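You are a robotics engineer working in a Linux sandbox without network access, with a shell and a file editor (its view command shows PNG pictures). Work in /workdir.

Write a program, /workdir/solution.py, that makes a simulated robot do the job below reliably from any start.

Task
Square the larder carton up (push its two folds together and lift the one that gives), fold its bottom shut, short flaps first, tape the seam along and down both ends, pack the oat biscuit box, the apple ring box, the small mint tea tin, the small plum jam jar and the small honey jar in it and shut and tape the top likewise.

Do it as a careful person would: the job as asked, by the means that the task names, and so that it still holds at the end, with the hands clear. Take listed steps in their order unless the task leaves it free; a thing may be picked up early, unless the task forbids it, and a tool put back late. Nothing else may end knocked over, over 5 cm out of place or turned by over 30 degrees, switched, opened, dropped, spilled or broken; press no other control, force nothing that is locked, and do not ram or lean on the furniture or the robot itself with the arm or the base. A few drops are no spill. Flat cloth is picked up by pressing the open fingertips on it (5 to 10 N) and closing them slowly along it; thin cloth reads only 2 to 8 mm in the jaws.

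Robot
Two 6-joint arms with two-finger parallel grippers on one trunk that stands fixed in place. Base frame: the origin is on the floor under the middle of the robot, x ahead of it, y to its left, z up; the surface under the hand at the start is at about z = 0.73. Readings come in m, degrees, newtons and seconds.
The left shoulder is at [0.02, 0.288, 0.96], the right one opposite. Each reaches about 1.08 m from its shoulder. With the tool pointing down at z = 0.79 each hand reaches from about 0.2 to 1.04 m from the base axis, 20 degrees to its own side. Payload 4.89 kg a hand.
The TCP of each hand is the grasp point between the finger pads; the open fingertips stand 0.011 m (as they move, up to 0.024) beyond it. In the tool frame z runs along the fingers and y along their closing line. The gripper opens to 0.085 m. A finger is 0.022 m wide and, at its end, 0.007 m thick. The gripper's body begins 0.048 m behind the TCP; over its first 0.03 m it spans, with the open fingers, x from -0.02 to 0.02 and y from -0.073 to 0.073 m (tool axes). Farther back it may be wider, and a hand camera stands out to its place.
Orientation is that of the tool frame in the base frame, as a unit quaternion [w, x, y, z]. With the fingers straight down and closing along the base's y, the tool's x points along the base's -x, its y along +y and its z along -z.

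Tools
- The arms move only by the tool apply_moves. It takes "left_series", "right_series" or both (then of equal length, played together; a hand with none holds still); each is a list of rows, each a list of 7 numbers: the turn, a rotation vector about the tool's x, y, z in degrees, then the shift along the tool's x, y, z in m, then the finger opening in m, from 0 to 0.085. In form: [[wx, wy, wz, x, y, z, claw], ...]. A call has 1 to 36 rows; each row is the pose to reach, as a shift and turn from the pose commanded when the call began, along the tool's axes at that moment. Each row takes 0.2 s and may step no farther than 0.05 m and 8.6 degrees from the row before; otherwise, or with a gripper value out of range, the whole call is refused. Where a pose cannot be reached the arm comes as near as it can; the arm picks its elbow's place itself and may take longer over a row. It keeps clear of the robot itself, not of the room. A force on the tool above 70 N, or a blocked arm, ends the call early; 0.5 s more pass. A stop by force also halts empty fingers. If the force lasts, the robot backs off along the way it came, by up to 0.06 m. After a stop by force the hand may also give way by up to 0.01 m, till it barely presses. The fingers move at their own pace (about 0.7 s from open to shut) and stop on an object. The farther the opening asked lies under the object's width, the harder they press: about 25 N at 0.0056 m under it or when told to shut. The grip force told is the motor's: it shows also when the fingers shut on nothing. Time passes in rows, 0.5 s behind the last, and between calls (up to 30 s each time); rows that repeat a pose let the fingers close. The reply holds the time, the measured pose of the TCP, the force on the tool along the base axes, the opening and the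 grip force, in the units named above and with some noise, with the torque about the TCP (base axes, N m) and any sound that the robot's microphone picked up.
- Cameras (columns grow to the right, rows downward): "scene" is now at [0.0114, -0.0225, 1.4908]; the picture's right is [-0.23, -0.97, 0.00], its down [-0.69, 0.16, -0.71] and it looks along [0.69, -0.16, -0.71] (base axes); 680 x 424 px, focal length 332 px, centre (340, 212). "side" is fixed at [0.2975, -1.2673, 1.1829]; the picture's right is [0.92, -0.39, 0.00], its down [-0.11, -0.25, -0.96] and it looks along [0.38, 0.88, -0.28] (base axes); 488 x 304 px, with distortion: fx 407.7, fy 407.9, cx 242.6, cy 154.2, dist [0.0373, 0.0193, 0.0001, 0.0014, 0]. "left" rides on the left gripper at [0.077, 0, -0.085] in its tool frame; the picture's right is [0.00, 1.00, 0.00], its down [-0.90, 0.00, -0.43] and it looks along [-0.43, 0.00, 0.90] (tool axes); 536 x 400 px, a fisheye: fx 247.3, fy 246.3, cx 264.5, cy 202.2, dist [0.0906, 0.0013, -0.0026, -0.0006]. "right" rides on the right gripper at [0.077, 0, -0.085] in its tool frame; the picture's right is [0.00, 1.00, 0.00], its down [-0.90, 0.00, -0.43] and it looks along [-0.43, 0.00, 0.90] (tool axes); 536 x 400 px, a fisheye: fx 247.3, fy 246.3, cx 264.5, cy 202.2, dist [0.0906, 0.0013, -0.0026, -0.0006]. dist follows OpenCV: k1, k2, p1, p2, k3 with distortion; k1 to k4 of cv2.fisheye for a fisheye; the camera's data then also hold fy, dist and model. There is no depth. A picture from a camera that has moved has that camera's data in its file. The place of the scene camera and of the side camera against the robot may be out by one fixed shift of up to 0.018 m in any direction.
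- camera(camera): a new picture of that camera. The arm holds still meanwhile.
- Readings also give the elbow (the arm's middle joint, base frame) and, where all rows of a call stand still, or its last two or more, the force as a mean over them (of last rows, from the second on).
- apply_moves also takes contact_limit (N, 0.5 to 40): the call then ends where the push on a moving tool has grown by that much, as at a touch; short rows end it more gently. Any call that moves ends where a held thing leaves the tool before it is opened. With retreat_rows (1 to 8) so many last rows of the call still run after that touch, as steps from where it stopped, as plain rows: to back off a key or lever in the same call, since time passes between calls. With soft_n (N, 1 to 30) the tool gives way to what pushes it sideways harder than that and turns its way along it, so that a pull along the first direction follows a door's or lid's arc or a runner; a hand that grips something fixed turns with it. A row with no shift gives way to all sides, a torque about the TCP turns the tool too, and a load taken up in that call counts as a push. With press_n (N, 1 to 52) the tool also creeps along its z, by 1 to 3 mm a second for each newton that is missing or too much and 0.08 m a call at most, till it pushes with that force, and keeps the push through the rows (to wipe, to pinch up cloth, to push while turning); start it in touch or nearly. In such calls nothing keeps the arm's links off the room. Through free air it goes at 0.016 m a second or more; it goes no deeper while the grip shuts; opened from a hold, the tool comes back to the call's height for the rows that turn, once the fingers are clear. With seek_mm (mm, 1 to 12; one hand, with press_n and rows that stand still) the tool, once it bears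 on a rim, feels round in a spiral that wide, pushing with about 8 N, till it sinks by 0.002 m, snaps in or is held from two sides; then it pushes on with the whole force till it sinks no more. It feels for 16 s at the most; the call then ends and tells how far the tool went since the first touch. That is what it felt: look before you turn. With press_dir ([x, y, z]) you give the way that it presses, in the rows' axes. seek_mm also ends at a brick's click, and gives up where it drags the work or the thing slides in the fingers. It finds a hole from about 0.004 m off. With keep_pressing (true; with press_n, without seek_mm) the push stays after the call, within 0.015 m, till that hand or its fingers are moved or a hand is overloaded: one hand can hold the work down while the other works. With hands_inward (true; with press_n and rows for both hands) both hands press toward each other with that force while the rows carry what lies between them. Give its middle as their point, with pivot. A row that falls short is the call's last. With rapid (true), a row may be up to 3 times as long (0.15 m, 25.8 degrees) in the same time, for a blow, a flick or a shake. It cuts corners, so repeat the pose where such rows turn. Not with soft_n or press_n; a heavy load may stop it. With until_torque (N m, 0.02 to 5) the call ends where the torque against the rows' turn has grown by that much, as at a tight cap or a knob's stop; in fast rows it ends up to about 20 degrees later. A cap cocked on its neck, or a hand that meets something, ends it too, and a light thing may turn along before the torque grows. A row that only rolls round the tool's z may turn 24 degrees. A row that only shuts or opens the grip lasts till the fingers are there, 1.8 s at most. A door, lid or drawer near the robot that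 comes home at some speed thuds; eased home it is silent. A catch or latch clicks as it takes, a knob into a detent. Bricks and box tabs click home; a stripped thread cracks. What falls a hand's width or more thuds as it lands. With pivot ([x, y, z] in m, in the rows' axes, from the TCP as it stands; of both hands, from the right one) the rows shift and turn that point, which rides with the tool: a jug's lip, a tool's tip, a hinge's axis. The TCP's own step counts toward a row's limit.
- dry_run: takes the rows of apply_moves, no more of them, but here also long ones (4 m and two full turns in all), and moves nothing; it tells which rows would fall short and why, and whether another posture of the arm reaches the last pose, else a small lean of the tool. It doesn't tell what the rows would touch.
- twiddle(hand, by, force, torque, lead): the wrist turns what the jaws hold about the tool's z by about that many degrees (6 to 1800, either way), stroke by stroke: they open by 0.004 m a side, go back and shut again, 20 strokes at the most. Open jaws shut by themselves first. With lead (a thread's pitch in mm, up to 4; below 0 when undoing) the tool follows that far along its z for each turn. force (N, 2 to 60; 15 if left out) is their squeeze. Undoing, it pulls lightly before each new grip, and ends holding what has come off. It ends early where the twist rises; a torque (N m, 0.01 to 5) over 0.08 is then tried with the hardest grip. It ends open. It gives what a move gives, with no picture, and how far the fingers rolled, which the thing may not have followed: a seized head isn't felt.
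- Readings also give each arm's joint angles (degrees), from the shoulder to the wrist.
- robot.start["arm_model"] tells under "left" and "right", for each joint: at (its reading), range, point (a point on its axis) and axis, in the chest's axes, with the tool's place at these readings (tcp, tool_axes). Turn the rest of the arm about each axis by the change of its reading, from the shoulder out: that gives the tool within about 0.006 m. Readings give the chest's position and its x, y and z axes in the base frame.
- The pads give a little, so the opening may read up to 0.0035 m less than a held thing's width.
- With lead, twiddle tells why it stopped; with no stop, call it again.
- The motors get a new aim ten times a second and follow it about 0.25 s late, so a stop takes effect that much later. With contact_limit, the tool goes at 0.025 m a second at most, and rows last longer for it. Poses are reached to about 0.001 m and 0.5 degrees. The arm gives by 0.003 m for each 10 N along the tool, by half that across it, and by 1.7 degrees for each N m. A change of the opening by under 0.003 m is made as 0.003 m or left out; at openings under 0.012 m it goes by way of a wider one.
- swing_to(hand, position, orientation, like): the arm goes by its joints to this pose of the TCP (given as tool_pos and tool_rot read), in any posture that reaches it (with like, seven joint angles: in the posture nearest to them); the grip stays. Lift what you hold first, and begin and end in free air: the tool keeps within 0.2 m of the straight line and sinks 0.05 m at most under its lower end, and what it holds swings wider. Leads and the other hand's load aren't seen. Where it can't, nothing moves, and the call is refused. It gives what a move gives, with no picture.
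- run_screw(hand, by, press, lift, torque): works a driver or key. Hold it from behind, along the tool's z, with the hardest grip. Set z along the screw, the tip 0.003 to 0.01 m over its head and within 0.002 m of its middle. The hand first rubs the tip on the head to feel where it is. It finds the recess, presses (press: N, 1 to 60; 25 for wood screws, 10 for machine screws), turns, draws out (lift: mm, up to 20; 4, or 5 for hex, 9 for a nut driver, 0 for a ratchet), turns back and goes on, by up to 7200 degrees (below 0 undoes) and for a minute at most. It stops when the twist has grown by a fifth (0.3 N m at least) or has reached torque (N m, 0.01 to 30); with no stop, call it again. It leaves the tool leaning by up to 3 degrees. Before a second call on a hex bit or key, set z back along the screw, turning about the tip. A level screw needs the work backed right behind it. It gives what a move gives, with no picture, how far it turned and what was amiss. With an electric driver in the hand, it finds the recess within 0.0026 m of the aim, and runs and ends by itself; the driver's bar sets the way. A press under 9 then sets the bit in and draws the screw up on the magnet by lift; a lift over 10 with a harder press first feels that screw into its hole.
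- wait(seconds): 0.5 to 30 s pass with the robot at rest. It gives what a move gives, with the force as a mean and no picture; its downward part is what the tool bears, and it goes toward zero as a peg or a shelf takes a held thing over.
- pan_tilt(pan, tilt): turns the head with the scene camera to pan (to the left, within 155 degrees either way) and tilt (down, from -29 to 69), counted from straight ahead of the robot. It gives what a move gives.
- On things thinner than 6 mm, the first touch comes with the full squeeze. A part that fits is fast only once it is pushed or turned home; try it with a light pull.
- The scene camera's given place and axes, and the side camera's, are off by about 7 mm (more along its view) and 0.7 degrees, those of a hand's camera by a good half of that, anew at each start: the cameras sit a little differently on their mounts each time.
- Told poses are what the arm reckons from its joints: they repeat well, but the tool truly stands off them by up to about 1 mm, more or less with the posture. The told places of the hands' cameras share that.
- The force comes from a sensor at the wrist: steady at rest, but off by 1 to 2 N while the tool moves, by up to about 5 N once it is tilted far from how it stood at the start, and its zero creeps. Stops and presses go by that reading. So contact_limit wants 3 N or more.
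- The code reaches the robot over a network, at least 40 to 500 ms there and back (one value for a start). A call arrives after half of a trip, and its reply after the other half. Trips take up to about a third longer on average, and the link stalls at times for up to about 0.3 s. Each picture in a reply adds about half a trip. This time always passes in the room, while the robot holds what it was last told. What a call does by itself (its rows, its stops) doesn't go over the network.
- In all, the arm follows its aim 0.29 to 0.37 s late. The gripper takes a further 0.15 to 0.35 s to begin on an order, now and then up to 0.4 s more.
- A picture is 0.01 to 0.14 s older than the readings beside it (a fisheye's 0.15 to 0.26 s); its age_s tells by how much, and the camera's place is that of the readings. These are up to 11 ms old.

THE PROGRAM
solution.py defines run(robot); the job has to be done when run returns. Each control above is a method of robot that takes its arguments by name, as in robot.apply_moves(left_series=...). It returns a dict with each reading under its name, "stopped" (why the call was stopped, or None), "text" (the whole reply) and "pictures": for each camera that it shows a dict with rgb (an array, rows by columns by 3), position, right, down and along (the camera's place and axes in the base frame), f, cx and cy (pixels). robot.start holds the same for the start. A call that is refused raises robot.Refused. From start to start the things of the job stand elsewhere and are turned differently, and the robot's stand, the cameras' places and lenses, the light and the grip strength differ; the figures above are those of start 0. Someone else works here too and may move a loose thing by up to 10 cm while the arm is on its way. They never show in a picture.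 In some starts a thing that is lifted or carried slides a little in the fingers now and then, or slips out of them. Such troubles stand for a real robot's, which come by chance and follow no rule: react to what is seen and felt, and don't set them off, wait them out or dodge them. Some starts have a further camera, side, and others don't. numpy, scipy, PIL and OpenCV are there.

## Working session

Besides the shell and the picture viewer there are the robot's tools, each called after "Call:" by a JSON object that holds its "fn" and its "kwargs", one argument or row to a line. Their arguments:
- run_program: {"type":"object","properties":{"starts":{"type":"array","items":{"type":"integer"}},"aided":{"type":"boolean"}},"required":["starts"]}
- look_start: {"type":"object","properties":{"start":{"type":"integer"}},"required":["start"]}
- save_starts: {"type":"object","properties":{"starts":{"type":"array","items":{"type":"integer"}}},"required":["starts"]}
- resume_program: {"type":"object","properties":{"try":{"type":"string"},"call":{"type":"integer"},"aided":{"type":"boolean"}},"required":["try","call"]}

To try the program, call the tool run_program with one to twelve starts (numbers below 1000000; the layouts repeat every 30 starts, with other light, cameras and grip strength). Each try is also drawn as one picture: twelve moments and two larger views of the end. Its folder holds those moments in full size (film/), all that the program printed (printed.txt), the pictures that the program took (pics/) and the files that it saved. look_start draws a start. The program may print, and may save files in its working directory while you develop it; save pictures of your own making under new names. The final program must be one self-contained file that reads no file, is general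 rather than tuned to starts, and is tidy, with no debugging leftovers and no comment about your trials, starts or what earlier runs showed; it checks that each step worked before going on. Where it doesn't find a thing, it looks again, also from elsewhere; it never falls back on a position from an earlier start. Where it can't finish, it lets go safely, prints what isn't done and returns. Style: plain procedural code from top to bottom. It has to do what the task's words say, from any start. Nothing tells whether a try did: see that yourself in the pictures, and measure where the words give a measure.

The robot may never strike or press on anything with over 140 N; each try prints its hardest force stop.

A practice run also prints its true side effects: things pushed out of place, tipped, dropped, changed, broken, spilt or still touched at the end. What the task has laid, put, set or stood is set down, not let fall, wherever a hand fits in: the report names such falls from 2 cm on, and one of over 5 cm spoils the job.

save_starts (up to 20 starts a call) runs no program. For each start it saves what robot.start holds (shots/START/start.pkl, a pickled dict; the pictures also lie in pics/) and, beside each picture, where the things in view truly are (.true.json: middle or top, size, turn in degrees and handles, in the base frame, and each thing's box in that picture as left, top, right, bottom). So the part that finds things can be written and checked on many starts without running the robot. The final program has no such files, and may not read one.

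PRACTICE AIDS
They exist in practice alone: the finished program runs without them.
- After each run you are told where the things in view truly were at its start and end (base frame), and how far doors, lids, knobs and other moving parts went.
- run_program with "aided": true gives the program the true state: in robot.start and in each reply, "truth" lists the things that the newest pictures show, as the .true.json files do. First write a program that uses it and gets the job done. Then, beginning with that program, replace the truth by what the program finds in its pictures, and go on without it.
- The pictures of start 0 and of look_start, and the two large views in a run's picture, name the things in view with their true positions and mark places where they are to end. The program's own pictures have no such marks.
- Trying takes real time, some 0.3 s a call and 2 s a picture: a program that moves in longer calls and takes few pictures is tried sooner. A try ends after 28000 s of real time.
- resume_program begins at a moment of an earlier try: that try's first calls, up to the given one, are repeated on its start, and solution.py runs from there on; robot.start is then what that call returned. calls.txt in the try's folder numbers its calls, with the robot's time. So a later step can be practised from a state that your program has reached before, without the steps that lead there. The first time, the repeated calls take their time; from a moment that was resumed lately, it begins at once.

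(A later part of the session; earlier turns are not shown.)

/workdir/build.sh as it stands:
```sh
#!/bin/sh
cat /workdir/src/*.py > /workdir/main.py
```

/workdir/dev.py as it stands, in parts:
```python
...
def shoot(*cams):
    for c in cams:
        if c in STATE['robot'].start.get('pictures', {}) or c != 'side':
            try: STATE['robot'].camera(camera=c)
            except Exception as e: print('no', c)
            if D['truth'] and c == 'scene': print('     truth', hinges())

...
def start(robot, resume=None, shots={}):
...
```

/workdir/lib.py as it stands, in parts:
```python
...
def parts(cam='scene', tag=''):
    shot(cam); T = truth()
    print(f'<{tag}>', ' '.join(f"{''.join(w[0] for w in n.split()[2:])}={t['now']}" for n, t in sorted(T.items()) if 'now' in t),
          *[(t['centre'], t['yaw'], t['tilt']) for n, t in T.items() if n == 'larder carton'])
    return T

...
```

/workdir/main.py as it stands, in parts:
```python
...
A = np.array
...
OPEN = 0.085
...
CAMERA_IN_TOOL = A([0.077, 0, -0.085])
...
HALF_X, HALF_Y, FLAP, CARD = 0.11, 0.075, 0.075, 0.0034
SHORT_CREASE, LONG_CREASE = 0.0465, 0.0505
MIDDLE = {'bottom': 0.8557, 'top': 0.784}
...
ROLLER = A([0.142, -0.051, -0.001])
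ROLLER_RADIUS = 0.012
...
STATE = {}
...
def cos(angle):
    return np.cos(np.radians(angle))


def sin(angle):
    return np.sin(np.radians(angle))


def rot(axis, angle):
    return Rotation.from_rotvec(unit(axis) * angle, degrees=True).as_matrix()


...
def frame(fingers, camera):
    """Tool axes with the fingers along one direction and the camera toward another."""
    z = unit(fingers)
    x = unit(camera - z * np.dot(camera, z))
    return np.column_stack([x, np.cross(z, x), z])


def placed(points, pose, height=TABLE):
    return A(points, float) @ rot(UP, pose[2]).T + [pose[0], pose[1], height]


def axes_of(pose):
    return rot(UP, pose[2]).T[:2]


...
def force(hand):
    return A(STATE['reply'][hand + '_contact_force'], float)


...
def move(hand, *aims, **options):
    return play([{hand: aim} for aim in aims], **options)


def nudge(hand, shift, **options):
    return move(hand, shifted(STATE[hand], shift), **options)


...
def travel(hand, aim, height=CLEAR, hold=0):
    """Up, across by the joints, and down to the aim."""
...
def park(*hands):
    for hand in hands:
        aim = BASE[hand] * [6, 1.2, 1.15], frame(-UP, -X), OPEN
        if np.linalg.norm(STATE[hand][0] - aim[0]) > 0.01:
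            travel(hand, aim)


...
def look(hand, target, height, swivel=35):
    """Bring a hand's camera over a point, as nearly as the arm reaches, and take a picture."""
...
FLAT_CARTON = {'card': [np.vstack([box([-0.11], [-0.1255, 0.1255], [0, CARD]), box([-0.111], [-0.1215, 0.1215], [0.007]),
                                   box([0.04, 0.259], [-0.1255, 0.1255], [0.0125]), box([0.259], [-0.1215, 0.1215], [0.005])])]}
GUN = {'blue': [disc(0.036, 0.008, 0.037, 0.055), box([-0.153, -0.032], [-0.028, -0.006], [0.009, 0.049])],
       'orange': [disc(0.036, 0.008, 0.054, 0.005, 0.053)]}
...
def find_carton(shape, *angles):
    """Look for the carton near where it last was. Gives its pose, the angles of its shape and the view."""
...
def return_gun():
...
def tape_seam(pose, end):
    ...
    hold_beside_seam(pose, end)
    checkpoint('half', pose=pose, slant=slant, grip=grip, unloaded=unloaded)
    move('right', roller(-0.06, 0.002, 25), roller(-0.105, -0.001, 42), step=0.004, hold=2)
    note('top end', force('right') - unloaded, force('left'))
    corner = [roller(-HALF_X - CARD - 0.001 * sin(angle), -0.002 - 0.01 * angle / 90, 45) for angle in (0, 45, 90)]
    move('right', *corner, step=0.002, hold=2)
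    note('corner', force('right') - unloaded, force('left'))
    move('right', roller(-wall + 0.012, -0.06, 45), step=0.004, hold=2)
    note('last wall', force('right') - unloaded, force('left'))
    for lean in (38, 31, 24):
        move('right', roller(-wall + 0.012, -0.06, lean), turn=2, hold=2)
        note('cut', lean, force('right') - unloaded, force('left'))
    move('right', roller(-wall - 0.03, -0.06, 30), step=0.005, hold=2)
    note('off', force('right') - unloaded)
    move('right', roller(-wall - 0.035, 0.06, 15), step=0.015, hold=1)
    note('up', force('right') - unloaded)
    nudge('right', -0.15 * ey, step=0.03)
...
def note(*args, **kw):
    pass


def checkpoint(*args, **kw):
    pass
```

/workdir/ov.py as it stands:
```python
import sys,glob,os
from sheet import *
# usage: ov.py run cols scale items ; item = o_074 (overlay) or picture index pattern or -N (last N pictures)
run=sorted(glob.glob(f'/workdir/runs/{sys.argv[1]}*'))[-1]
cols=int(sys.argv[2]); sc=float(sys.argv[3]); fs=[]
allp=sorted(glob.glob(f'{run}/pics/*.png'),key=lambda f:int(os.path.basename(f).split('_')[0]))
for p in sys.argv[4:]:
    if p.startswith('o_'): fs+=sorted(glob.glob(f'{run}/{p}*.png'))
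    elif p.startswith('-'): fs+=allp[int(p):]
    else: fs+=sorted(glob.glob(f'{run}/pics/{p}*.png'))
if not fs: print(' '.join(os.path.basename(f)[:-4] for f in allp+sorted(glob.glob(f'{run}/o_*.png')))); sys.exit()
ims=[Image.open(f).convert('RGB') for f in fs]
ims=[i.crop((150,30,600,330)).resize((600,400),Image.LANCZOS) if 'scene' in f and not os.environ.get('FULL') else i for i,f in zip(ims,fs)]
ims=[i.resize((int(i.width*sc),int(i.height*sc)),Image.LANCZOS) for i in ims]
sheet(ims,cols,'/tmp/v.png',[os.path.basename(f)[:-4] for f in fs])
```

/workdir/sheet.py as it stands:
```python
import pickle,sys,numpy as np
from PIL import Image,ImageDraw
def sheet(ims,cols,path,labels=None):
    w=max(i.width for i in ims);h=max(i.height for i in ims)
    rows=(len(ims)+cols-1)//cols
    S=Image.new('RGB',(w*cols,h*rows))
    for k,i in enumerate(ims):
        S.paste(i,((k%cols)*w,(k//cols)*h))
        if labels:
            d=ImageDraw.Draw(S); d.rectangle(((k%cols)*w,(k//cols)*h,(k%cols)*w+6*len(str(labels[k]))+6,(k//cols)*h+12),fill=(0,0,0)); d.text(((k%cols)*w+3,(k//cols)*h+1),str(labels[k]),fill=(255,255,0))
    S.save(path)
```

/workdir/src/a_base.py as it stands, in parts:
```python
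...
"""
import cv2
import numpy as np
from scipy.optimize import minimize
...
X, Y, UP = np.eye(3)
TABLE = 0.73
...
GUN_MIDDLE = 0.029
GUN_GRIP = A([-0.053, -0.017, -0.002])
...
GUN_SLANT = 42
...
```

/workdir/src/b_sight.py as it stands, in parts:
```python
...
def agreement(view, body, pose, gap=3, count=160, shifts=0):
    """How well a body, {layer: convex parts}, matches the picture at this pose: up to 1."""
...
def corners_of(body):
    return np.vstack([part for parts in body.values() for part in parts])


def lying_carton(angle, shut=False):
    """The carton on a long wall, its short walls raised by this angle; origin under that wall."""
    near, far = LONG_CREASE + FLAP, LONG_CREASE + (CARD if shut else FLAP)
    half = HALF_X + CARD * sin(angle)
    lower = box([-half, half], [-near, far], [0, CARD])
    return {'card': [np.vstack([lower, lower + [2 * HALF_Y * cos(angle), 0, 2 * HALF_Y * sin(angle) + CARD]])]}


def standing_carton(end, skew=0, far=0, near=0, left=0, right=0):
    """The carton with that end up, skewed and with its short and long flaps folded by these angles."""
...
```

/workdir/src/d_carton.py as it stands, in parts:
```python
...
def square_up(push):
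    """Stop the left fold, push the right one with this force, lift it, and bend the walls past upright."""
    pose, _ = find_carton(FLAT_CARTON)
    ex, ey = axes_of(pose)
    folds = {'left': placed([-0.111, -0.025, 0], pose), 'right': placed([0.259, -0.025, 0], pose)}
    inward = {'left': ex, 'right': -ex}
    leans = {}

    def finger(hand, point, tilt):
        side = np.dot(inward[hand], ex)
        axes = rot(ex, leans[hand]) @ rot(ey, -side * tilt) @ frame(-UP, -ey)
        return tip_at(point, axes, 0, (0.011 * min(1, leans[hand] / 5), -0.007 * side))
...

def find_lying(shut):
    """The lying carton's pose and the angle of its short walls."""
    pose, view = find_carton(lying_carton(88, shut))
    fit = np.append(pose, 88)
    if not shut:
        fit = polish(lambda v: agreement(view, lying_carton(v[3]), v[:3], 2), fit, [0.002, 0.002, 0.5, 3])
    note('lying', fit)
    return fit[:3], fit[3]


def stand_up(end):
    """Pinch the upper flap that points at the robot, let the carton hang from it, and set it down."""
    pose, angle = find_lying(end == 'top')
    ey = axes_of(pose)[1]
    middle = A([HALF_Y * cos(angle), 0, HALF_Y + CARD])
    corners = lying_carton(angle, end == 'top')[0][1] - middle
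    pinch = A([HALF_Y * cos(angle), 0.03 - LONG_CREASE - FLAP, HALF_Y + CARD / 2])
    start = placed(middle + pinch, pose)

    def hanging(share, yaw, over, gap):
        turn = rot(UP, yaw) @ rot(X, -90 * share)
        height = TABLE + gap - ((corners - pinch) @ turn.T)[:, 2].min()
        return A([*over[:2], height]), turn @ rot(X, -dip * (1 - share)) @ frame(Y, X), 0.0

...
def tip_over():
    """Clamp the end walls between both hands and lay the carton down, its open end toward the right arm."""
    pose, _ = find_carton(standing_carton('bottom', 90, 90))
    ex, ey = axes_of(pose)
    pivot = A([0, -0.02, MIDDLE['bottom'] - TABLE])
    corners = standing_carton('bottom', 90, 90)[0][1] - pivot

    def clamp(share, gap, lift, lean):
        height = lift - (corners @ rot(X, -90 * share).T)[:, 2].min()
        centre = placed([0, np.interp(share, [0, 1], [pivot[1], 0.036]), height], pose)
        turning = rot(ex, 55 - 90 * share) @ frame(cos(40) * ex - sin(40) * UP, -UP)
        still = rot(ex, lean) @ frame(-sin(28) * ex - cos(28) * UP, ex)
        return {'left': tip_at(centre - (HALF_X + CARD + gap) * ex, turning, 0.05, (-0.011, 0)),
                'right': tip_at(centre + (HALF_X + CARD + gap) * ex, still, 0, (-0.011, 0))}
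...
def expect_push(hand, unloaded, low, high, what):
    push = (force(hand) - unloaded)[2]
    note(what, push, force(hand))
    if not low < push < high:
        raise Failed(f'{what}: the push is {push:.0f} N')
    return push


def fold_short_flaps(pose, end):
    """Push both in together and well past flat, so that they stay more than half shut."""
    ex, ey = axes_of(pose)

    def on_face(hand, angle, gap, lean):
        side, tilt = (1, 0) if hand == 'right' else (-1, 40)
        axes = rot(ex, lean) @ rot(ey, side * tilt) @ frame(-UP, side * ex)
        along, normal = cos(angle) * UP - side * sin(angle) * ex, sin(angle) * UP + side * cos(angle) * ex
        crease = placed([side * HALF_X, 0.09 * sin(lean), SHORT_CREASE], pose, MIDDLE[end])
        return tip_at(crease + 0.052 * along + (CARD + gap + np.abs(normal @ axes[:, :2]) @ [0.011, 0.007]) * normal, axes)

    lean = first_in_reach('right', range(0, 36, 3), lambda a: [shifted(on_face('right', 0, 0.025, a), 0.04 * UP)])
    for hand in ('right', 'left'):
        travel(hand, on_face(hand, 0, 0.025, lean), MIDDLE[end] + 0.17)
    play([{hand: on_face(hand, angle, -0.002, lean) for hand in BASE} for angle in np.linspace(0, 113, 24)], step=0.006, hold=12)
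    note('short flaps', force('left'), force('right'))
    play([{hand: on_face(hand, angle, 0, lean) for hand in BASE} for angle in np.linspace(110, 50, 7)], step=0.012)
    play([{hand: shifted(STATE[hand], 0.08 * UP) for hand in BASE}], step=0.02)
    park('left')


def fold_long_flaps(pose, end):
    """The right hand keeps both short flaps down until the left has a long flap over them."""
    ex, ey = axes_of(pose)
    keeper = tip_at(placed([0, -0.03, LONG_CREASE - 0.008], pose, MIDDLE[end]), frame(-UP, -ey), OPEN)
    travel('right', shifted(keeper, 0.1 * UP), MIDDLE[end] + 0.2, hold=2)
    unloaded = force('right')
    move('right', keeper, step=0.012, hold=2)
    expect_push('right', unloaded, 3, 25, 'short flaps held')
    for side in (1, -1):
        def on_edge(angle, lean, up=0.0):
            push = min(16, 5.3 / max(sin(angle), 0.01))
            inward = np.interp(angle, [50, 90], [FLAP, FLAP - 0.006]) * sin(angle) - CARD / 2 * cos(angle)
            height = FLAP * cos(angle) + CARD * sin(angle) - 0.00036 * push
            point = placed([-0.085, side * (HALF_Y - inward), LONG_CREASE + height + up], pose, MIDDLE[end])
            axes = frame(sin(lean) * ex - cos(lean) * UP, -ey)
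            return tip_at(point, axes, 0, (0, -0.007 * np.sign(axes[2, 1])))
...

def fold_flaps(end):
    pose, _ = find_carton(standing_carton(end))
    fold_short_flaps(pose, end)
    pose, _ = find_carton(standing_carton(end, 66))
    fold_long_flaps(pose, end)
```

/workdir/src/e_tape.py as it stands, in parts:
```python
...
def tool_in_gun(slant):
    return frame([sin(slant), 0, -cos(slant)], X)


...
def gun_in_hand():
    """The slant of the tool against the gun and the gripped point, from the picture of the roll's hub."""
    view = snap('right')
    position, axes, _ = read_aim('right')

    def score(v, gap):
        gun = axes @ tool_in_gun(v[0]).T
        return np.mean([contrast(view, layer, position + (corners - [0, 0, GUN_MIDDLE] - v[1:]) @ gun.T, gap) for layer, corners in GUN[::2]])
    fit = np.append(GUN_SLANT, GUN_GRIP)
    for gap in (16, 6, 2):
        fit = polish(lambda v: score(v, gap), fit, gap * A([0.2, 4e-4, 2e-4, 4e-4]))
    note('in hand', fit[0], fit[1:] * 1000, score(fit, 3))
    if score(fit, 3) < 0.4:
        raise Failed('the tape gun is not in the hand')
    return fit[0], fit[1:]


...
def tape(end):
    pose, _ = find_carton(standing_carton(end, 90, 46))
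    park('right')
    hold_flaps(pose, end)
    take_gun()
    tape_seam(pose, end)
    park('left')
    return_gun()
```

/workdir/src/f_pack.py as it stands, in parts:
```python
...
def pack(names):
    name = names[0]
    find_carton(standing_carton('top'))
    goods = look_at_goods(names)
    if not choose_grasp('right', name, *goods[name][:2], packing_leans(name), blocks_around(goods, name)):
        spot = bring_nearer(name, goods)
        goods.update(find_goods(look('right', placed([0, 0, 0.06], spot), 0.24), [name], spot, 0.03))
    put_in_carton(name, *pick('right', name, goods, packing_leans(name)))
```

View /tmp/v.png

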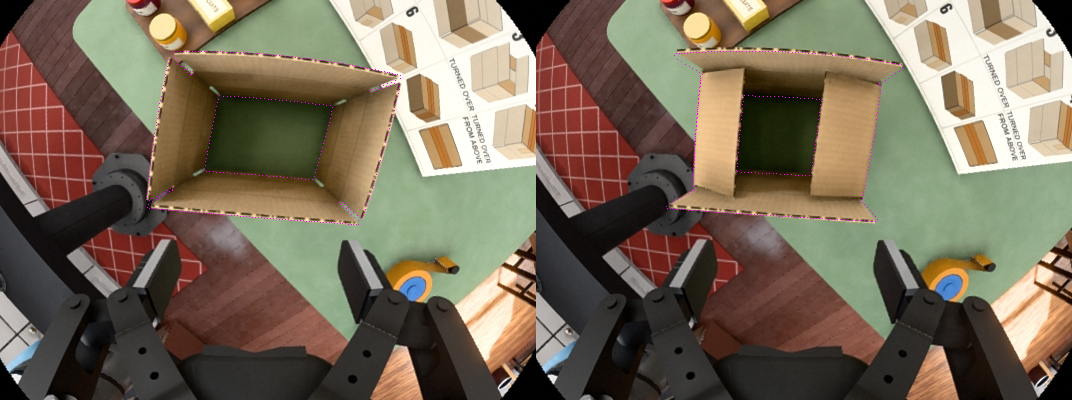

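```bash
cd /workdir && python - <<'EOF'
s=open('src/a_base.py').read()
s=s.replace("import cv2\n","from functools import partial\n\nimport cv2\n")
open('src/a_base.py','w').write(s)
s=open('src/d_carton.py').read()
s=s.replace("    pose, _ = find_carton(FLAT_CARTON)\n","    pose = find_carton(lambda: FLAT_CARTON)[0]\n")
a=s.index("def find_lying("); b=s.index("def stand_up(")
s=s[:a]+s[b:]
s=s.replace("    pose, angle = find_lying(end == 'top')\n","    pose, (angle,), _ = find_carton(partial(lying_carton, shut=end == 'top'), 88)\n")
s=s.replace("lying_carton(angle, end == 'top')[0][1] - middle","corners_of(lying_carton(angle, end == 'top')) - middle")
s=s.replace("    pose, _ = find_carton(standing_carton('bottom', 90, 90))\n","    shut = standing_carton('bottom', 0, 90, 90, 90, 90)\n    pose = find_carton(lambda: shut)[0]\n")
s=s.replace("standing_carton('bottom', 90, 90)[0][1] - pivot","corners_of(shut) - pivot")
s=s.replace("np.linspace(0, 113, 24)","np.linspace(0, 121 if end == 'bottom' else 114, 24)")
s=s.replace("expect_push('right', unloaded, 3, 25, 'short flaps held')","expect_push('right', unloaded, 2, 25, 'short flaps held')")
a=s.index("def fold_flaps(")
s=s[:a]+'''def fold_flaps(end):
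    fold_short_flaps(find_carton(partial(standing_carton, end), 0)[0], end)
    fold_long_flaps(find_carton(partial(standing_carton, end), 0, 66, 66)[0], end)


'''
open('src/d_carton.py','w').write(s)
s=open('src/e_tape.py').read()
s=s.replace("    pose, _ = find_carton(standing_carton(end, 90, 46))\n","    pose = find_carton(partial(standing_carton, end, 0, 82, 82), 46, 46)[0]\n")
old=s[s.index("    def score(v, gap):\n        gun = axes"):s.index("    fit = np.append(GUN_SLANT, GUN_GRIP)")]
s=s.replace(old,"""    def score(v, gap):
        gun = axes @ tool_in_gun(v[0]).T
        roll = {layer: [position + (parts[0] - [0, 0, GUN_MIDDLE] - v[1:]) @ gun.T - TABLE * UP] for layer, parts in GUN.items()}
        return agreement(view, roll, np.zeros(3), gap)
""")
s=s.replace("    note('in hand', fit[0], fit[1:] * 1000, score(fit, 3))","    note('in hand', fit[0], fit[1:] * 1000, score(fit, 3), view=view, pose=np.zeros(3), body={layer: [position + (parts[0] - [0, 0, GUN_MIDDLE] - fit[1:]) @ (axes @ tool_in_gun(fit[0]).T).T - TABLE * UP] for layer, parts in GUN.items()})")
open('src/e_tape.py','w').write(s)
s=open('src/f_pack.py').read()
s=s.replace("    find_carton(standing_carton('top'))\n","    find_carton(partial(standing_carton, 'top'))\n")
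open('src/f_pack.py','w').write(s)
EOF
./build.sh; python fake.py 0
```

```text
--- 0 work [  0.73  -0.23 -45.  ] t=1045 oat:r app:l app:r min:r plu:r hon:r
```

Call:
{"fn": "resume_program", "kwargs": {
  "try": "034_start0",
  "call": 60,
  "aided": true
}}

```text
start 0: the program ran to its end; ended at 361 s after 64 calls; force stops 0; side effects: lp gun is still touched; lp carton front bottom is still touched; picture: runs/037_start0/film.png
truly, at the start (base frame, m): larder carton middle [0.722, -0.264, 0.732], turned -80.0 degrees; oat biscuit box middle [0.826, 0.016, 0.761], turned -95.0 degrees; larder carton inside top [0.678, -0.272, 0.808], turned -80.0 degrees; apple ring box middle [0.918, 0.03, 0.765], turned -95.0 degrees; small mint tea tin middle [0.835, 0.12, 0.774], turned -95.0 degrees; small plum jam jar middle [0.744, 0.114, 0.771], turned -95.0 degrees; small honey jar middle [0.736, 0.018, 0.771], turned -95.0 degrees; larder carton back bottom flap middle [0.661, -0.427, 0.741], turned to 0.0 degrees (shut 90.0, open 0.0); larder carton back wall middle [0.748, -0.411, 0.741], turned to 178.0 degrees (shut 90.0, open 0.0); larder carton right bottom flap middle [0.671, -0.461, 0.734], turned to -0.0 degrees (shut 90.0, open 0.0); larder carton front bottom flap middle [0.635, -0.279, 0.732], turned to 0.0 degrees (shut 90.0, open 0.0); larder carton left bottom flap middle [0.632, -0.244, 0.738], turned to 0.0 degrees (shut 90.0, open 0.0); larder carton right wall middle [0.755, -0.446, 0.734], turned to 2.0 degrees (shut 90.0, open 0.0); larder carton left wall middle [0.716, -0.229, 0.738], turned to 2.0 degrees (shut 90.0, open 0.0); larder carton back top flap middle [0.836, -0.396, 0.741], turned to 0.0 degrees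 (shut 90.0, open 0.0); larder carton right top flap middle [0.838, -0.431, 0.734], turned to -0.0 degrees (shut 90.0, open 0.0)
truly, at the end (base frame, m): larder carton middle [0.787, -0.179, 0.856], turned 135.0 degrees; oat biscuit box middle [0.826, 0.016, 0.761], turned -95.0 degrees; larder carton inside top [0.732, -0.233, 0.901], turned 135.0 degrees; apple ring box middle [0.918, 0.03, 0.765], turned -95.0 degrees; small mint tea tin middle [0.835, 0.12, 0.774], turned -95.0 degrees; small plum jam jar middle [0.744, 0.114, 0.771], turned -95.0 degrees; small honey jar middle [0.736, 0.018, 0.771], turned -95.0 degrees; larder carton front bottom flap middle [0.76, -0.206, 0.907], turned to 90.3 degrees (shut 90.0, open 0.0); larder carton right bottom flap middle [0.68, -0.181, 0.903], turned to 90.0 degrees (shut 90.0, open 0.0); blue tape gun middle [0.76, -0.274, 1.069], turned -48.0 degrees; larder carton right wall middle [0.653, -0.153, 0.856], turned to 89.7 degrees (shut 90.0, open 0.0); larder carton back bottom flap middle [0.704, -0.26, 0.907], turned to 90.3 degrees (shut 90.0, open 0.0); larder carton left bottom flap middle [0.784, -0.285, 0.903], turned to 90.0 degrees (shut 90.0, open 0.0); larder carton front top flap middle [0.786, -0.18, 0.768], turned to 1.3 degrees (shut 90.0, open 0.0); larder carton back wall middle [0.677, -0.287, 0.856], turned to 90.3 degrees (shut 90.0, open 0.0); larder carton right top flap middle [0.653, -0.153, 0.772], turned to -0.0 degrees (shut 90.0, open 0.0)
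truly, parts that move: larder carton back bottom flap turns from 90 (shut) to 0 (open) degrees: 0 at the start, 0 to 90.3 on the way, 90.3 at the end; larder carton back wall turns from 90 (shut) to 0 (open) degrees: 178 at the start, 90.1 to 178 on the way, 90.3 at the end; larder carton right bottom flap turns from 90 (shut) to 0 (open) degrees: -0 at the start, -0 to 111.3 on the way, 90 at the end; larder carton front bottom flap turns from 90 (shut) to 0 (open) degrees: 0 at the start, 0 to 90.3 on the way, 90.3 at the end; larder carton left bottom flap turns from 90 (shut) to 0 (open) degrees: 0 at the start, 0 to 133.2 on the way, 90 at the end; larder carton right wall turns from 90 (shut) to 0 (open) degrees: 2 at the start, 2 to 89.9 on the way, 89.7 at the end; larder carton left wall turns from 90 (shut) to 0 (open) degrees: 2 at the start, 2 to 89.9 on the way, 89.7 at the end; larder carton back top flap turns from 90 (shut) to 0 (open) degrees: 0 at the start, 0 to 6.8 on the way, 1.1 at the end
 0.856] 135.0 90
  #80 231s edge of a long flap: 6.0 [-0.5 -0.7 5.4] 
  #81 236s long flap half shut: 7.8 [-0.5 -1.4 7.2] 
     truth bbf=0 btf=4 bw=92 fbf=46 ftf=-1 lbf=95 lw=88 rbf=96 rw=88 [0.786, -0.187, 0.856] 135.0 90
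  #84 244s long flap shut: 3.7 [-0.5 -1.9 3.1] 
     truth bbf=0 btf=0 bw=93 fbf=87 ftf=4 lbf=90 rbf=89 rtf=-0 rw=87 [0.792, -0.18, 0.856] 135.0 90
  #88 252s edge of a long flap: 6.2 [-0.4 -0.7 5.7] 
  #89 257s long flap half shut: 8.1 [1.5 -0.2 7.6] 
     truth bbf=46 btf=2 bw=90 fbf=41 lbf=86 lw=90 rbf=86 rtf=-0 rw=90 [0.792, -0.179, 0.857] 133.0 90
  #91 262s long flap shut: 3.9 [1.7 0.2 3.4] 
     truth bbf=89 btf=7 bw=90 fbf=41 ftf=0 lbf=90 rbf=90 rtf=-0 rw=90 [0.785, -0.182, 0.86] 134.0 91
== tape bottom (call 94, 272s, cpu 3)
  #96 278s carton: [0.7295 -0.2345 -46.1 42.6 47.4] 0.9402 
     truth bbf=47 btf=2 bw=90 fbf=41 lbf=86 ltf=0 lw=90 rbf=87 rw=90 [0.785, -0.18, 0.856] 134.0 90
  #100 296s long flaps held: 15.7 [-0.1 -0.7 15.2] 
     truth bbf=90 btf=1 bw=90 fbf=90 ftf=1 lbf=90 rbf=90 rtf=-0 rw=90 [0.787, -0.179, 0.856] 135.0 90
  #103 304s gun: [0.7546 -0.7304 11.0] 0.9297 
  #106 312s gun grip: 0.0221 [-0.3 0.6 3.3] 
  #111 329s in hand: 41.7 [-53.6 -18.8 4.4] 0.7777 
  #113 338s first wall: [6.2 -4.9 0] [-0.7 0.3 15.5] 
  #115 346s top: [1.0 -0.6 11.2] [-0.1 -0.5 15.1]  heard: rip, rip
  #116 350s top: [1.0 -1.4 14.7] [-0.2 -0.5 15.1]  heard: rip, rip
  #117 STOP stopped in row 4 (left hand): the held thing left the tool; the commanded pose is now the measured one
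  #120 360s carton held: 14.1 [-1.0 1.3 13.0] 
     truth bbf=90 bw=90 fbf=90 ftf=1 lbf=90 rbf=90 rtf=-0 rw=90 [0.787, -0.179, 0.856] 135.0 90
== half (call 121, 360s, cpu 6)
FAILED at #121 Traceback (most recent call last):
  File "/workdir/dev.py", line 95, in attempt
    step()
    ~~~~^^
  File "/workdir/main.py", line 1100, in <lambda>
    ('tape bottom', lambda: tape('bottom')),
                            ~~~~^^^^^^^^^^
  File "/workdir/main.py", line 931, in tape
    tape_seam(pose, end)
    ~~~~~~~~~^^^^^^^^^^^
  File "/workdir/main.py", line 907, in tape_seam
    checkpoint('half', pose=pose, slant=slant, grip=grip, unloaded=unloaded)
    ~~~~~~~~~~^^^^^^^^^^^^^^^^^^^^^^^^^^^^^^^^^^^^^^^^^^^^^^^^^^^^^^^^^^^^^^
  File "solution.py", line 9, in stop
    dev.checkpoint(tag, **kw); raise SystemError
                               ^^^^^^^^^^^^^^^^^
SystemError

     truth bbf=90 bw=90 fbf=90 ftf=1 lbf=90 rbf=90 rtf=-0 rw=90 [0.787, -0.179, 0.856] 135.0 90
```

```bash
cd /workdir && python ov.py 037 1 1; python ov.py 037 3 0.9 o_103 o_111 -4; grep -n "#6[0-9]\|#7[0-9]" runs/037_start0/printed.txt | cut -c1-150
```

```text
087_right 095_scene 102_right 107_scene 113_scene 116_scene 122_scene 124_scene 129_right 135_scene 137_right 142_right 147_right 150_right 158_scene 159_scene 160_left 161_right o_062_carton o_074_carton o_096_carton o_103_gun o_111_in_hand
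2:  #62 162s carton: [0.7433 -0.2483 -45.5 8.3] 0.7121 
4:  #67 189s short flaps: [-0.7 -0.4 1.8] [-1.0 2.1 4.6] 
6:  #74 210s carton: [0.731 -0.2373 -45.8 2.7 75.1 64.0] 0.837 
8:  #76 221s short flaps held: 2.6 [-1.1 0.1 2.0] 
```

View /tmp/v.png

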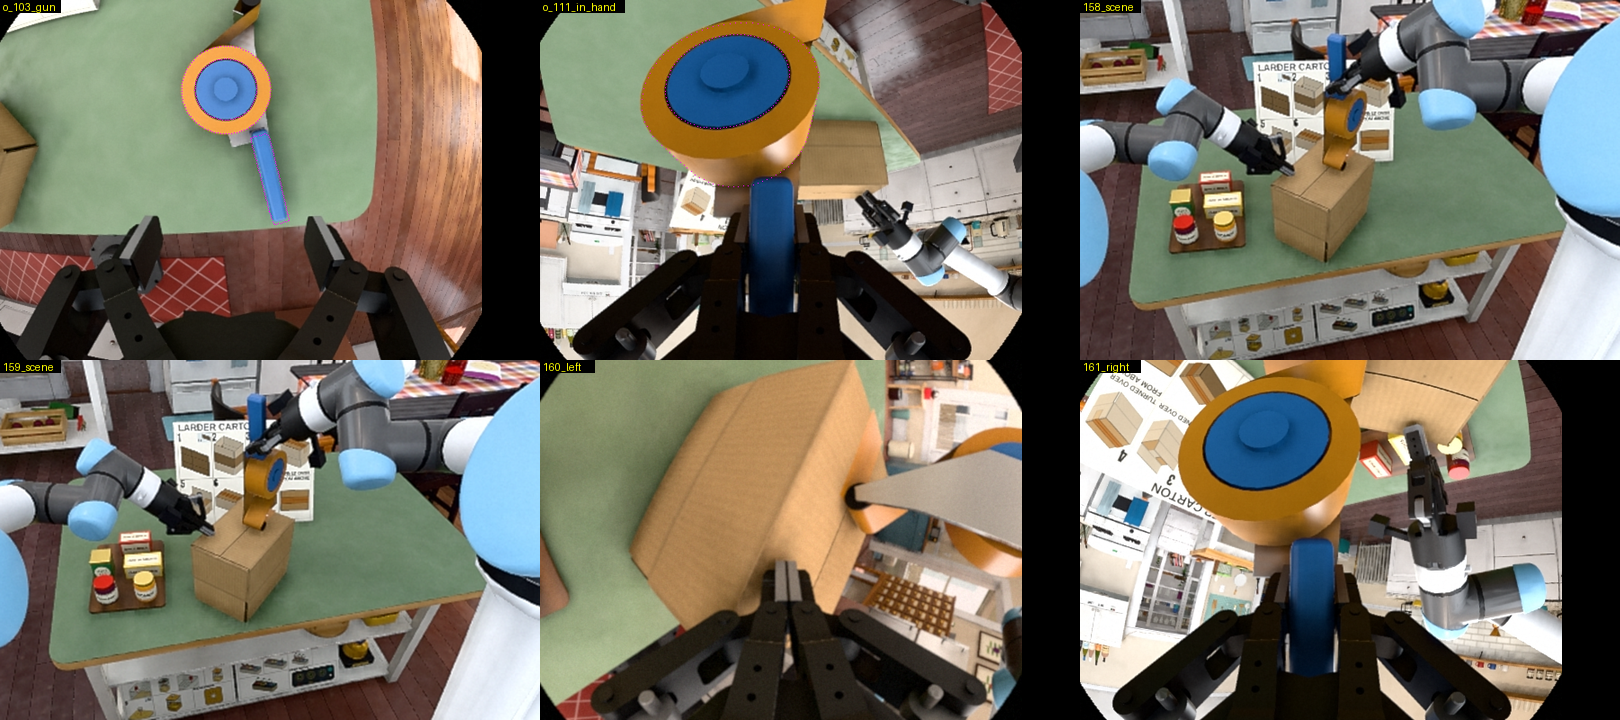

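```bash
cd /workdir
cat > solution.py <<'EOF'
import sys
sys.path.insert(0, '/workdir')
import dev
from dev import note, shoot, checkpoint
from main import *

def run(robot):
    kw = dev.start(robot, ('037', 121))
    pose, slant, unloaded = kw['pose'], kw['slant'], kw['unloaded']; end = 'bottom'
    grip = A([-0.053, -0.0175, 0.0])
    ex, ey = axes_of(pose)
    wall = HALF_X + CARD + ROLLER_RADIUS
    def roller(x, z, lean):
        nose = -cos(lean) * UP + sin(lean) * ex
        gun = np.column_stack([nose, np.cross(-ey, nose), -ey])
        return placed([x, 0, LONG_CREASE + CARD + z], pose, MIDDLE[end]) + gun @ (grip - ROLLER), gun @ tool_in_gun(slant), 0.0
    def rep(tag, *cams):
        L = np.column_stack([ex, ey, UP])
        note(tag, (force('right') - unloaded) @ L, force('left') @ L); shoot(*cams)
    move('right', roller(-0.06, 0.002, 25), step=0.004, hold=2); rep('top', 'scene')
    move('right', roller(-0.105, -0.001, 42), step=0.004, hold=2); rep('top end', 'scene', 'left')
    checkpoint('top end', **kw)
    corner = [roller(-HALF_X - CARD - 0.001 * sin(angle), -0.002 - 0.01 * angle / 90, 45) for angle in (0, 45, 90)]
    move('right', *corner, step=0.002, hold=2); rep('corner', 'scene', 'left')
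    move('right', roller(-wall + 0.012, -0.035, 45), step=0.004, hold=2); rep('wall', 'scene', 'left')
    move('right', roller(-wall + 0.012, -0.06, 45), step=0.004, hold=2); rep('last wall', 'scene', 'left', 'right')
    checkpoint('wall end', **kw)
    for lean in (38, 31, 24):
        move('right', roller(-wall + 0.012, -0.06, lean), turn=2, hold=2); rep(f'cut {lean}', 'scene')
    move('right', roller(-wall - 0.03, -0.06, 30), step=0.005, hold=2); rep('off', 'scene', 'right')
EOF
```

```text
(no output)
```

Call:
{"fn": "resume_program", "kwargs": {
  "try": "037_start0",
  "call": 121,
  "aided": true
}}

```text
start 0: the program ran to its end; ended at 398 s after 24 calls; force stops 0; side effects: lp gun is still touched; lp carton front bottom is still touched; picture: runs/038_start0/film.png
truly, at the start (base frame, m): larder carton middle [0.722, -0.264, 0.732], turned -80.0 degrees; oat biscuit box middle [0.826, 0.016, 0.761], turned -95.0 degrees; larder carton inside top [0.678, -0.272, 0.808], turned -80.0 degrees; apple ring box middle [0.918, 0.03, 0.765], turned -95.0 degrees; small mint tea tin middle [0.835, 0.12, 0.774], turned -95.0 degrees; small plum jam jar middle [0.744, 0.114, 0.771], turned -95.0 degrees; small honey jar middle [0.736, 0.018, 0.771], turned -95.0 degrees; larder carton back bottom flap middle [0.661, -0.427, 0.741], turned to 0.0 degrees (shut 90.0, open 0.0); larder carton back wall middle [0.748, -0.411, 0.741], turned to 178.0 degrees (shut 90.0, open 0.0); larder carton right bottom flap middle [0.671, -0.461, 0.734], turned to -0.0 degrees (shut 90.0, open 0.0); larder carton front bottom flap middle [0.635, -0.279, 0.732], turned to 0.0 degrees (shut 90.0, open 0.0); larder carton left bottom flap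 middle [0.632, -0.244, 0.738], turned to 0.0 degrees (shut 90.0, open 0.0); larder carton right wall middle [0.755, -0.446, 0.734], turned to 2.0 degrees (shut 90.0, open 0.0); larder carton left wall middle [0.716, -0.229, 0.738], turned to 2.0 degrees (shut 90.0, open 0.0); larder carton back top flap middle [0.836, -0.396, 0.741], turned to 0.0 degrees (shut 90.0, open 0.0); larder carton right top flap middle [0.838, -0.431, 0.734], turned to -0.0 degrees (shut 90.0, open 0.0)
truly, at the end (base frame, m): larder carton middle [0.787, -0.179, 0.856], turned 135.0 degrees; oat biscuit box middle [0.826, 0.016, 0.761], turned -95.0 degrees; larder carton inside top [0.732, -0.233, 0.901], turned 135.0 degrees; apple ring box middle [0.918, 0.03, 0.765], turned -95.0 degrees; small mint tea tin middle [0.835, 0.12, 0.774], turned -95.0 degrees; small plum jam jar middle [0.744, 0.114, 0.771], turned -95.0 degrees; small honey jar middle [0.736, 0.018, 0.771], turned -95.0 degrees; larder carton front bottom flap middle [0.76, -0.206, 0.907], turned to 90.3 degrees (shut 90.0, open 0.0); larder carton right bottom flap middle [0.68, -0.181, 0.903], turned to 90.0 degrees (shut 90.0, open 0.0); blue tape gun middle [0.599, -0.125, 1.028], turned -74.0 degrees; larder carton right wall middle [0.653, -0.153, 0.856], turned to 89.7 degrees (shut 90.0, open 0.0); larder carton back bottom flap middle [0.704, -0.26, 0.907], turned to 90.3 degrees (shut 90.0, open 0.0); larder carton left bottom flap middle [0.784, -0.285, 0.903], turned to 90.0 degrees (shut 90.0, open 0.0); larder carton front top flap middle [0.786, -0.18, 0.768], turned to 1.2 degrees (shut 90.0, open 0.0); larder carton back wall middle [0.677, -0.287, 0.856], turned to 90.3 degrees (shut 90.0, open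 0.0); larder carton right top flap middle [0.653, -0.153, 0.772], turned to -0.0 degrees (shut 90.0, open 0.0)
truly, parts that move: larder carton back bottom flap turns from 90 (shut) to 0 (open) degrees: 0 at the start, 0 to 90.3 on the way, 90.3 at the end; larder carton back wall turns from 90 (shut) to 0 (open) degrees: 178 at the start, 90.1 to 178 on the way, 90.3 at the end; larder carton right bottom flap turns from 90 (shut) to 0 (open) degrees: -0 at the start, -0 to 111.3 on the way, 90 at the end; larder carton front bottom flap turns from 90 (shut) to 0 (open) degrees: 0 at the start, 0 to 90.3 on the way, 90.3 at the end; larder carton left bottom flap turns from 90 (shut) to 0 (open) degrees: 0 at the start, 0 to 133.2 on the way, 90 at the end; larder carton right wall turns from 90 (shut) to 0 (open) degrees: 2 at the start, 2 to 89.9 on the way, 89.7 at the end; larder carton left wall turns from 90 (shut) to 0 (open) degrees: 2 at the start, 2 to 89.9 on the way, 89.7 at the end; larder carton back top flap turns from 90 (shut) to 0 (open) degrees: 0 at the start, 0 to 6.8 on the way, 1.1 at the end
  #122 369s top: [1.1 0.0906 7.8] [-1.0 0.547 12.9]  heard: rip, rip, rip, rip
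     truth bbf=90 bw=90 fbf=90 ftf=1 lbf=90 rbf=90 rtf=-0 rw=90 [0.787, -0.179, 0.856] 135.0 90
  #124 375s top end: [-0.0481 -1.2 9.3] [-0.715 0.4109 12.7]  heard: rip, rip, rip
     truth bbf=90 bw=90 fbf=90 ftf=1 lbf=90 rbf=90 rtf=-0 rw=90 [0.787, -0.179, 0.856] 135.0 90
== top end (call 126, 375s, cpu 1)
  #127 380s corner: [-1.9 -0.5308 15.8] [-0.4322 0.4162 12.5] 
     truth bbf=90 bw=90 fbf=90 ftf=1 lbf=90 rbf=90 rtf=-0 rw=90 [0.787, -0.179, 0.856] 135.0 90
  #130 383s wall: [-1.9 -0.1066 14.0] [-0.5736 0.4136 12.6]  heard: rip
     truth bbf=90 bw=90 fbf=90 ftf=1 lbf=90 rbf=90 rtf=-0 rw=90 [0.787, -0.179, 0.856] 135.0 90
  #133 386s last wall: [-1.1 -0.232 13.1] [-0.5709 0.2722 12.6] 
     truth bbf=90 bw=90 fbf=90 ftf=1 lbf=90 rbf=90 rtf=-0 rw=90 [0.787, -0.179, 0.856] 135.0 90
== wall end (call 136, 386s, cpu 1)
  #137 389s cut 38: [-1.8 0.0375 12.2] [-0.7176 0.5523 12.5] 
     truth bbf=90 bw=90 fbf=90 ftf=1 lbf=90 rbf=90 rtf=-0 rw=90 [0.787, -0.179, 0.856] 135.0 90
  #139 391s cut 31: [-0.5709 0.2722 12.0] [-0.715 0.4109 12.7] 
     truth bbf=90 bw=90 fbf=90 ftf=1 lbf=90 rbf=90 rtf=-0 rw=90 [0.787, -0.179, 0.856] 135.0 90
  #141 393s cut 24: [-0.7176 0.5523 9.1] [-0.5629 -0.152 12.9]  heard: snap
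     truth bbf=90 bw=90 fbf=90 ftf=1 lbf=90 rbf=90 rtf=-0 rw=90 [0.787, -0.179, 0.856] 135.0 90
  #143 397s off: [1.9 -1.1 5.6] [-1.1 0.2615 13.0] 
     truth bbf=90 bw=90 fbf=90 ftf=1 lbf=90 rbf=90 rtf=-0 rw=90 [0.787, -0.179, 0.856] 135.0 90
```

```bash
cd /workdir && python ov.py 038 4 0.7 -12 && python ov.py 038 1 1
```

```text
160_scene 162_scene 164_scene 165_left 167_scene 168_left 170_scene 171_left 173_scene 174_left 175_right 177_scene 179_scene 181_scene 183_scene 184_right
```

View /tmp/v.png

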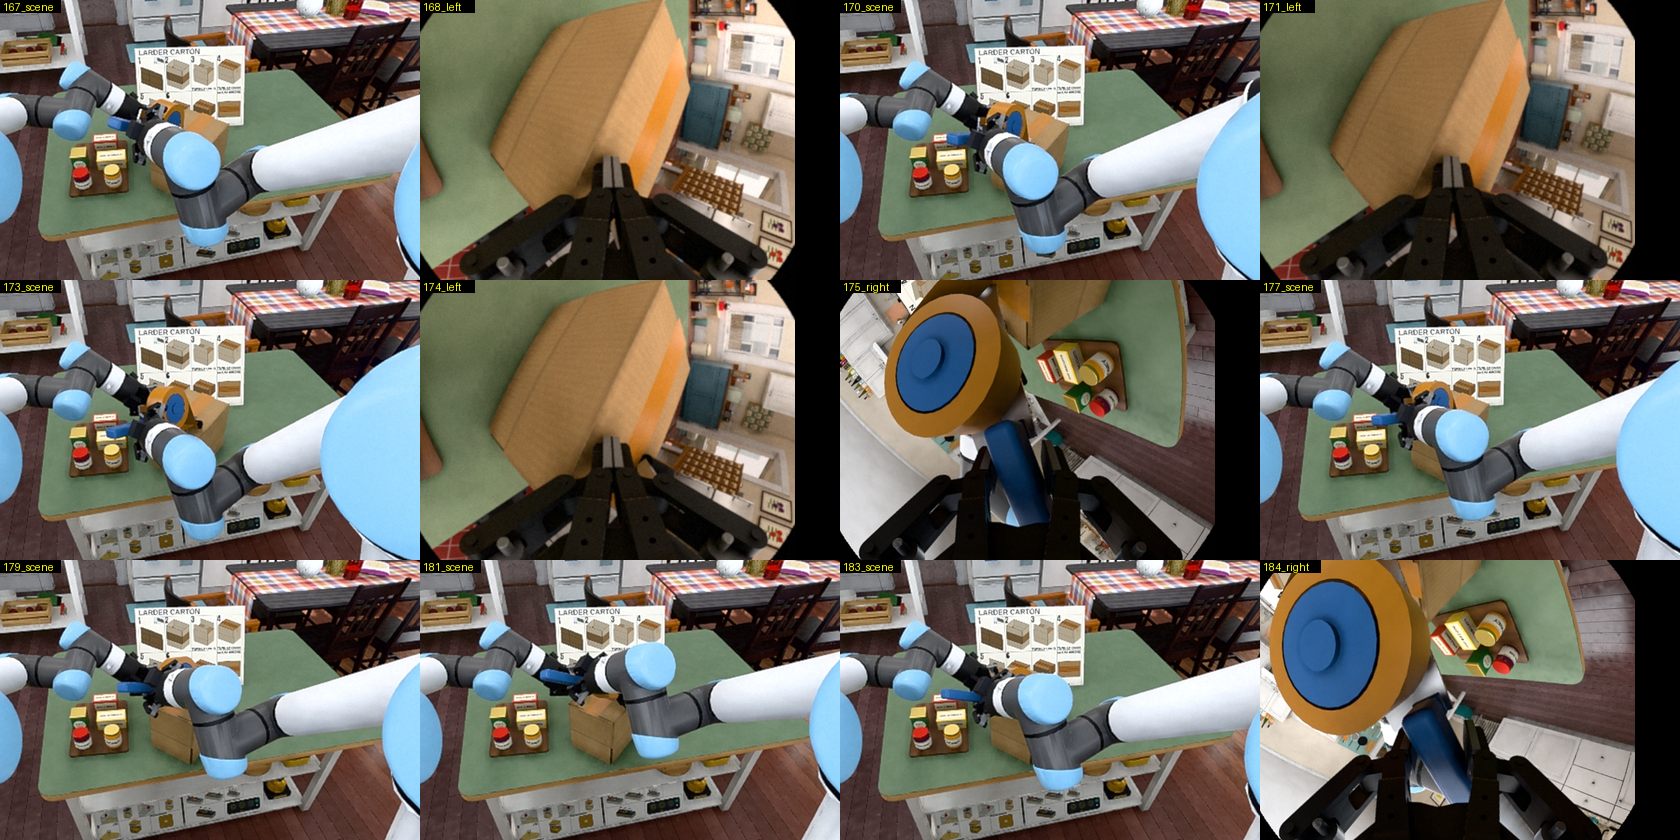

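```bash
cd /workdir && python - <<'EOF'
s=open('solution.py').read()
s=s.replace("('037', 121)","('038', 126)")
a=s.index("    move('right', roller(-0.06, 0.002, 25)")
s=s[:a]+'''    edge = -HALF_X - CARD
    move('right', roller(edge - 0.006, 0.003, 45), step=0.002, hold=2); rep('corner -6')
    move('right', roller(edge - 0.012, 0.003, 45), step=0.002, hold=2); rep('corner -12')
    move('right', roller(edge - 0.02, 0.003, 45), step=0.002, hold=2); rep('corner -20', 'left')
    move('right', roller(edge - 0.016, -0.003, 45), roller(edge, -0.004, 45), step=0.003, hold=2); rep('wall', 'left')
    move('right', roller(edge, -0.03, 45), step=0.004, hold=2); rep('wall')
    move('right', roller(edge, -0.055, 45), step=0.004, hold=2); rep('last wall', 'scene', 'right')
    checkpoint('wall end', **kw)
    for lean in (41, 37, 33, 29, 25):
        move('right', roller(edge, -0.055, lean), turn=2, hold=2); rep(f'cut {lean}')
    move('right', roller(-wall - 0.03, -0.06, 30), step=0.005, hold=2); rep('off', 'scene', 'right')
    move('right', roller(-wall - 0.035, 0.06, 15), step=0.015, hold=1); rep('up')
    nudge('right', -0.15 * ey, step=0.03); rep('away', 'scene', 'right', 'side')
    checkpoint('away', **kw)
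'''
open('solution.py','w').write(s)
EOF
```

```text
(no output)
```

Call:
{"fn": "resume_program", "kwargs": {
  "try": "038_start0",
  "call": 126
}}

```text
start 0: the program ran to its end; ended at 410 s after 22 calls; force stops 0; side effects: lp gun is still touched; lp carton front bottom is still touched; picture: runs/039_start0/film.png
truly, at the start (base frame, m): larder carton middle [0.722, -0.264, 0.732], turned -80.0 degrees; oat biscuit box middle [0.826, 0.016, 0.761], turned -95.0 degrees; larder carton inside top [0.678, -0.272, 0.808], turned -80.0 degrees; apple ring box middle [0.918, 0.03, 0.765], turned -95.0 degrees; small mint tea tin middle [0.835, 0.12, 0.774], turned -95.0 degrees; small plum jam jar middle [0.744, 0.114, 0.771], turned -95.0 degrees; small honey jar middle [0.736, 0.018, 0.771], turned -95.0 degrees; larder carton back bottom flap middle [0.661, -0.427, 0.741], turned to 0.0 degrees (shut 90.0, open 0.0); larder carton back wall middle [0.748, -0.411, 0.741], turned to 178.0 degrees (shut 90.0, open 0.0); larder carton right bottom flap middle [0.671, -0.461, 0.734], turned to -0.0 degrees (shut 90.0, open 0.0); larder carton front bottom flap middle [0.635, -0.279, 0.732], turned to 0.0 degrees (shut 90.0, open 0.0); larder carton left bottom flap middle [0.632, -0.244, 0.738], turned to 0.0 degrees (shut 90.0, open 0.0); larder carton right wall middle [0.755, -0.446, 0.734], turned to 2.0 degrees (shut 90.0, open 0.0); larder carton left wall middle [0.716, -0.229, 0.738], turned to 2.0 degrees (shut 90.0, open 0.0); larder carton back top flap middle [0.836, -0.396, 0.741], turned to 0.0 degrees (shut 90.0, open 0.0); larder carton right top flap middle [0.838, -0.431, 0.734], turned to -0.0 degrees (shut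 90.0, open 0.0)
truly, at the end (base frame, m): larder carton middle [0.788, -0.18, 0.856], turned 135.0 degrees; oat biscuit box middle [0.826, 0.016, 0.761], turned -95.0 degrees; larder carton inside top [0.733, -0.234, 0.901], turned 135.0 degrees; apple ring box middle [0.918, 0.03, 0.765], turned -95.0 degrees; small mint tea tin middle [0.835, 0.12, 0.774], turned -95.0 degrees; small plum jam jar middle [0.744, 0.114, 0.771], turned -95.0 degrees; small honey jar middle [0.736, 0.018, 0.771], turned -95.0 degrees; larder carton front bottom flap middle [0.761, -0.207, 0.907], turned to 90.3 degrees (shut 90.0, open 0.0); larder carton right bottom flap middle [0.681, -0.182, 0.903], turned to 90.0 degrees (shut 90.0, open 0.0); blue tape gun middle [0.515, -0.232, 1.126], turned -53.0 degrees; larder carton right wall middle [0.654, -0.155, 0.856], turned to 89.7 degrees (shut 90.0, open 0.0); larder carton back bottom flap middle [0.705, -0.261, 0.907], turned to 90.2 degrees (shut 90.0, open 0.0); larder carton left bottom flap middle [0.785, -0.286, 0.903], turned to 90.0 degrees (shut 90.0, open 0.0); larder carton front top flap middle [0.787, -0.18, 0.768], turned to 1.3 degrees (shut 90.0, open 0.0); larder carton back wall middle [0.678, -0.288, 0.857], turned to 90.3 degrees (shut 90.0, open 0.0); larder carton right top flap middle [0.654, -0.154, 0.772], turned to -0.0 degrees (shut 90.0, open 0.0)
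truly, parts that move: larder carton back bottom flap turns from 90 (shut) to 0 (open) degrees: 0 at the start, 0 to 90.3 on the way, 90.2 at the end; larder carton back wall turns from 90 (shut) to 0 (open) degrees: 178 at the start, 90.3 to 178 on the way, 90.3 at the end; larder carton right bottom flap turns from 90 (shut) to 0 (open) degrees: -0 at the start, -0 to 90 on the way, 90 at the end; larder carton front bottom flap turns from 90 (shut) to 0 (open) degrees: 0 at the start, 0 to 90.3 on the way, 90.3 at the end; larder carton left bottom flap turns from 90 (shut) to 0 (open) degrees: 0 at the start, 0 to 90 on the way, 90 at the end; larder carton right wall turns from 90 (shut) to 0 (open) degrees: 2 at the start, 2 to 89.7 on the way, 89.7 at the end; larder carton left wall turns from 90 (shut) to 0 (open) degrees: 2 at the start, 2 to 2 on the way, 2 at the end; larder carton back top flap turns from 90 (shut) to 0 (open) degrees: 0 at the start, 0 to 0 on the way, 0 at the end
  #127 379s corner -6: [-0.547 -1.0 0.7] [-1.3 0.3282 13.1] 
  #128 381s corner -12: [-0.1948 -0.9231 1.2] [-1.3 0.1868 13.0] 
  #129 383s corner -20: [-0.1815 -1.6 0.7] [-1.3 0.2589 13.0] 
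  #131 386s wall: [-12.5 -1.7 11.7] [2.1 0.8883 12.1] 
  #133 389s wall: [-6.7 -1.2 4.7] [2.0 0.8162 12.5]  heard: rip, snap
  #134 392s last wall: [-7.0 -1.1 3.7] [3.2 0.4133 12.7]  heard: rip, snap
== wall end (call 136, 392s, cpu 1)
  #137 394s cut 41: [-8.3 0.1979 1.8] [3.2 0.2026 12.7] 
  #138 396s cut 37: [-8.8 -0.2369 3.5] [3.2 0.3439 12.4] 
  #139 397s cut 33: [-8.0 0.4861 2.2] [3.3 -0.0802 12.7] 
  #140 399s cut 29: [-9.8 0.8757 3.3] [3.7 -0.0002 12.7] 
  #141 400s cut 25: [-11.3 0.9185 7.0] [4.1 -0.0643 12.3] 
  #142 404s off: [0.2241 -0.6323 0.6] [2.4 0.0452 12.9] 
  #145 408s up: [0.3655 -0.6296 0.3] [2.3 0.0425 12.8] 
  #146 409s away: [-0.1414 -0.0027 0.6] [2.6 0.6855 12.8] 
== away (call 148, 409s, cpu 1)
```

```bash
cd /workdir && cat > solution.py <<'EOF'
import sys
sys.path.insert(0, '/workdir')
import dev
from dev import note, shoot, checkpoint
from main import *

def run(robot):
    kw = dev.start(robot, ('039', 148))
    pose = kw['pose']; ex, ey = axes_of(pose)
    STATE['robot'].pan_tilt(pan=-15, tilt=42)
    nudge('left', 0.03 * UP, step=0.01)
    park('left')
    return_gun()
    checkpoint('returned', **kw)
    shoot('right')
    park('right')
    target = placed([-0.11, 0, 0.15], pose)
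    eye = target - 0.17 * ex + 0.08 * UP
    axes = frame(target - eye, -UP) @ rot(Y, 25)
    travel('left', (eye - axes @ CAMERA_IN_TOOL, axes, OPEN), hold=2)
    shoot('left', 'scene')
    park('left')
    look('right', placed([0.11, 0, 0.15], pose) + 0.1 * ex, 0.2, 90)
    look('right', placed([0, 0, 0.18], pose), 0.2)
    checkpoint('looked', **kw)
EOF
```

```text
(no output)
```

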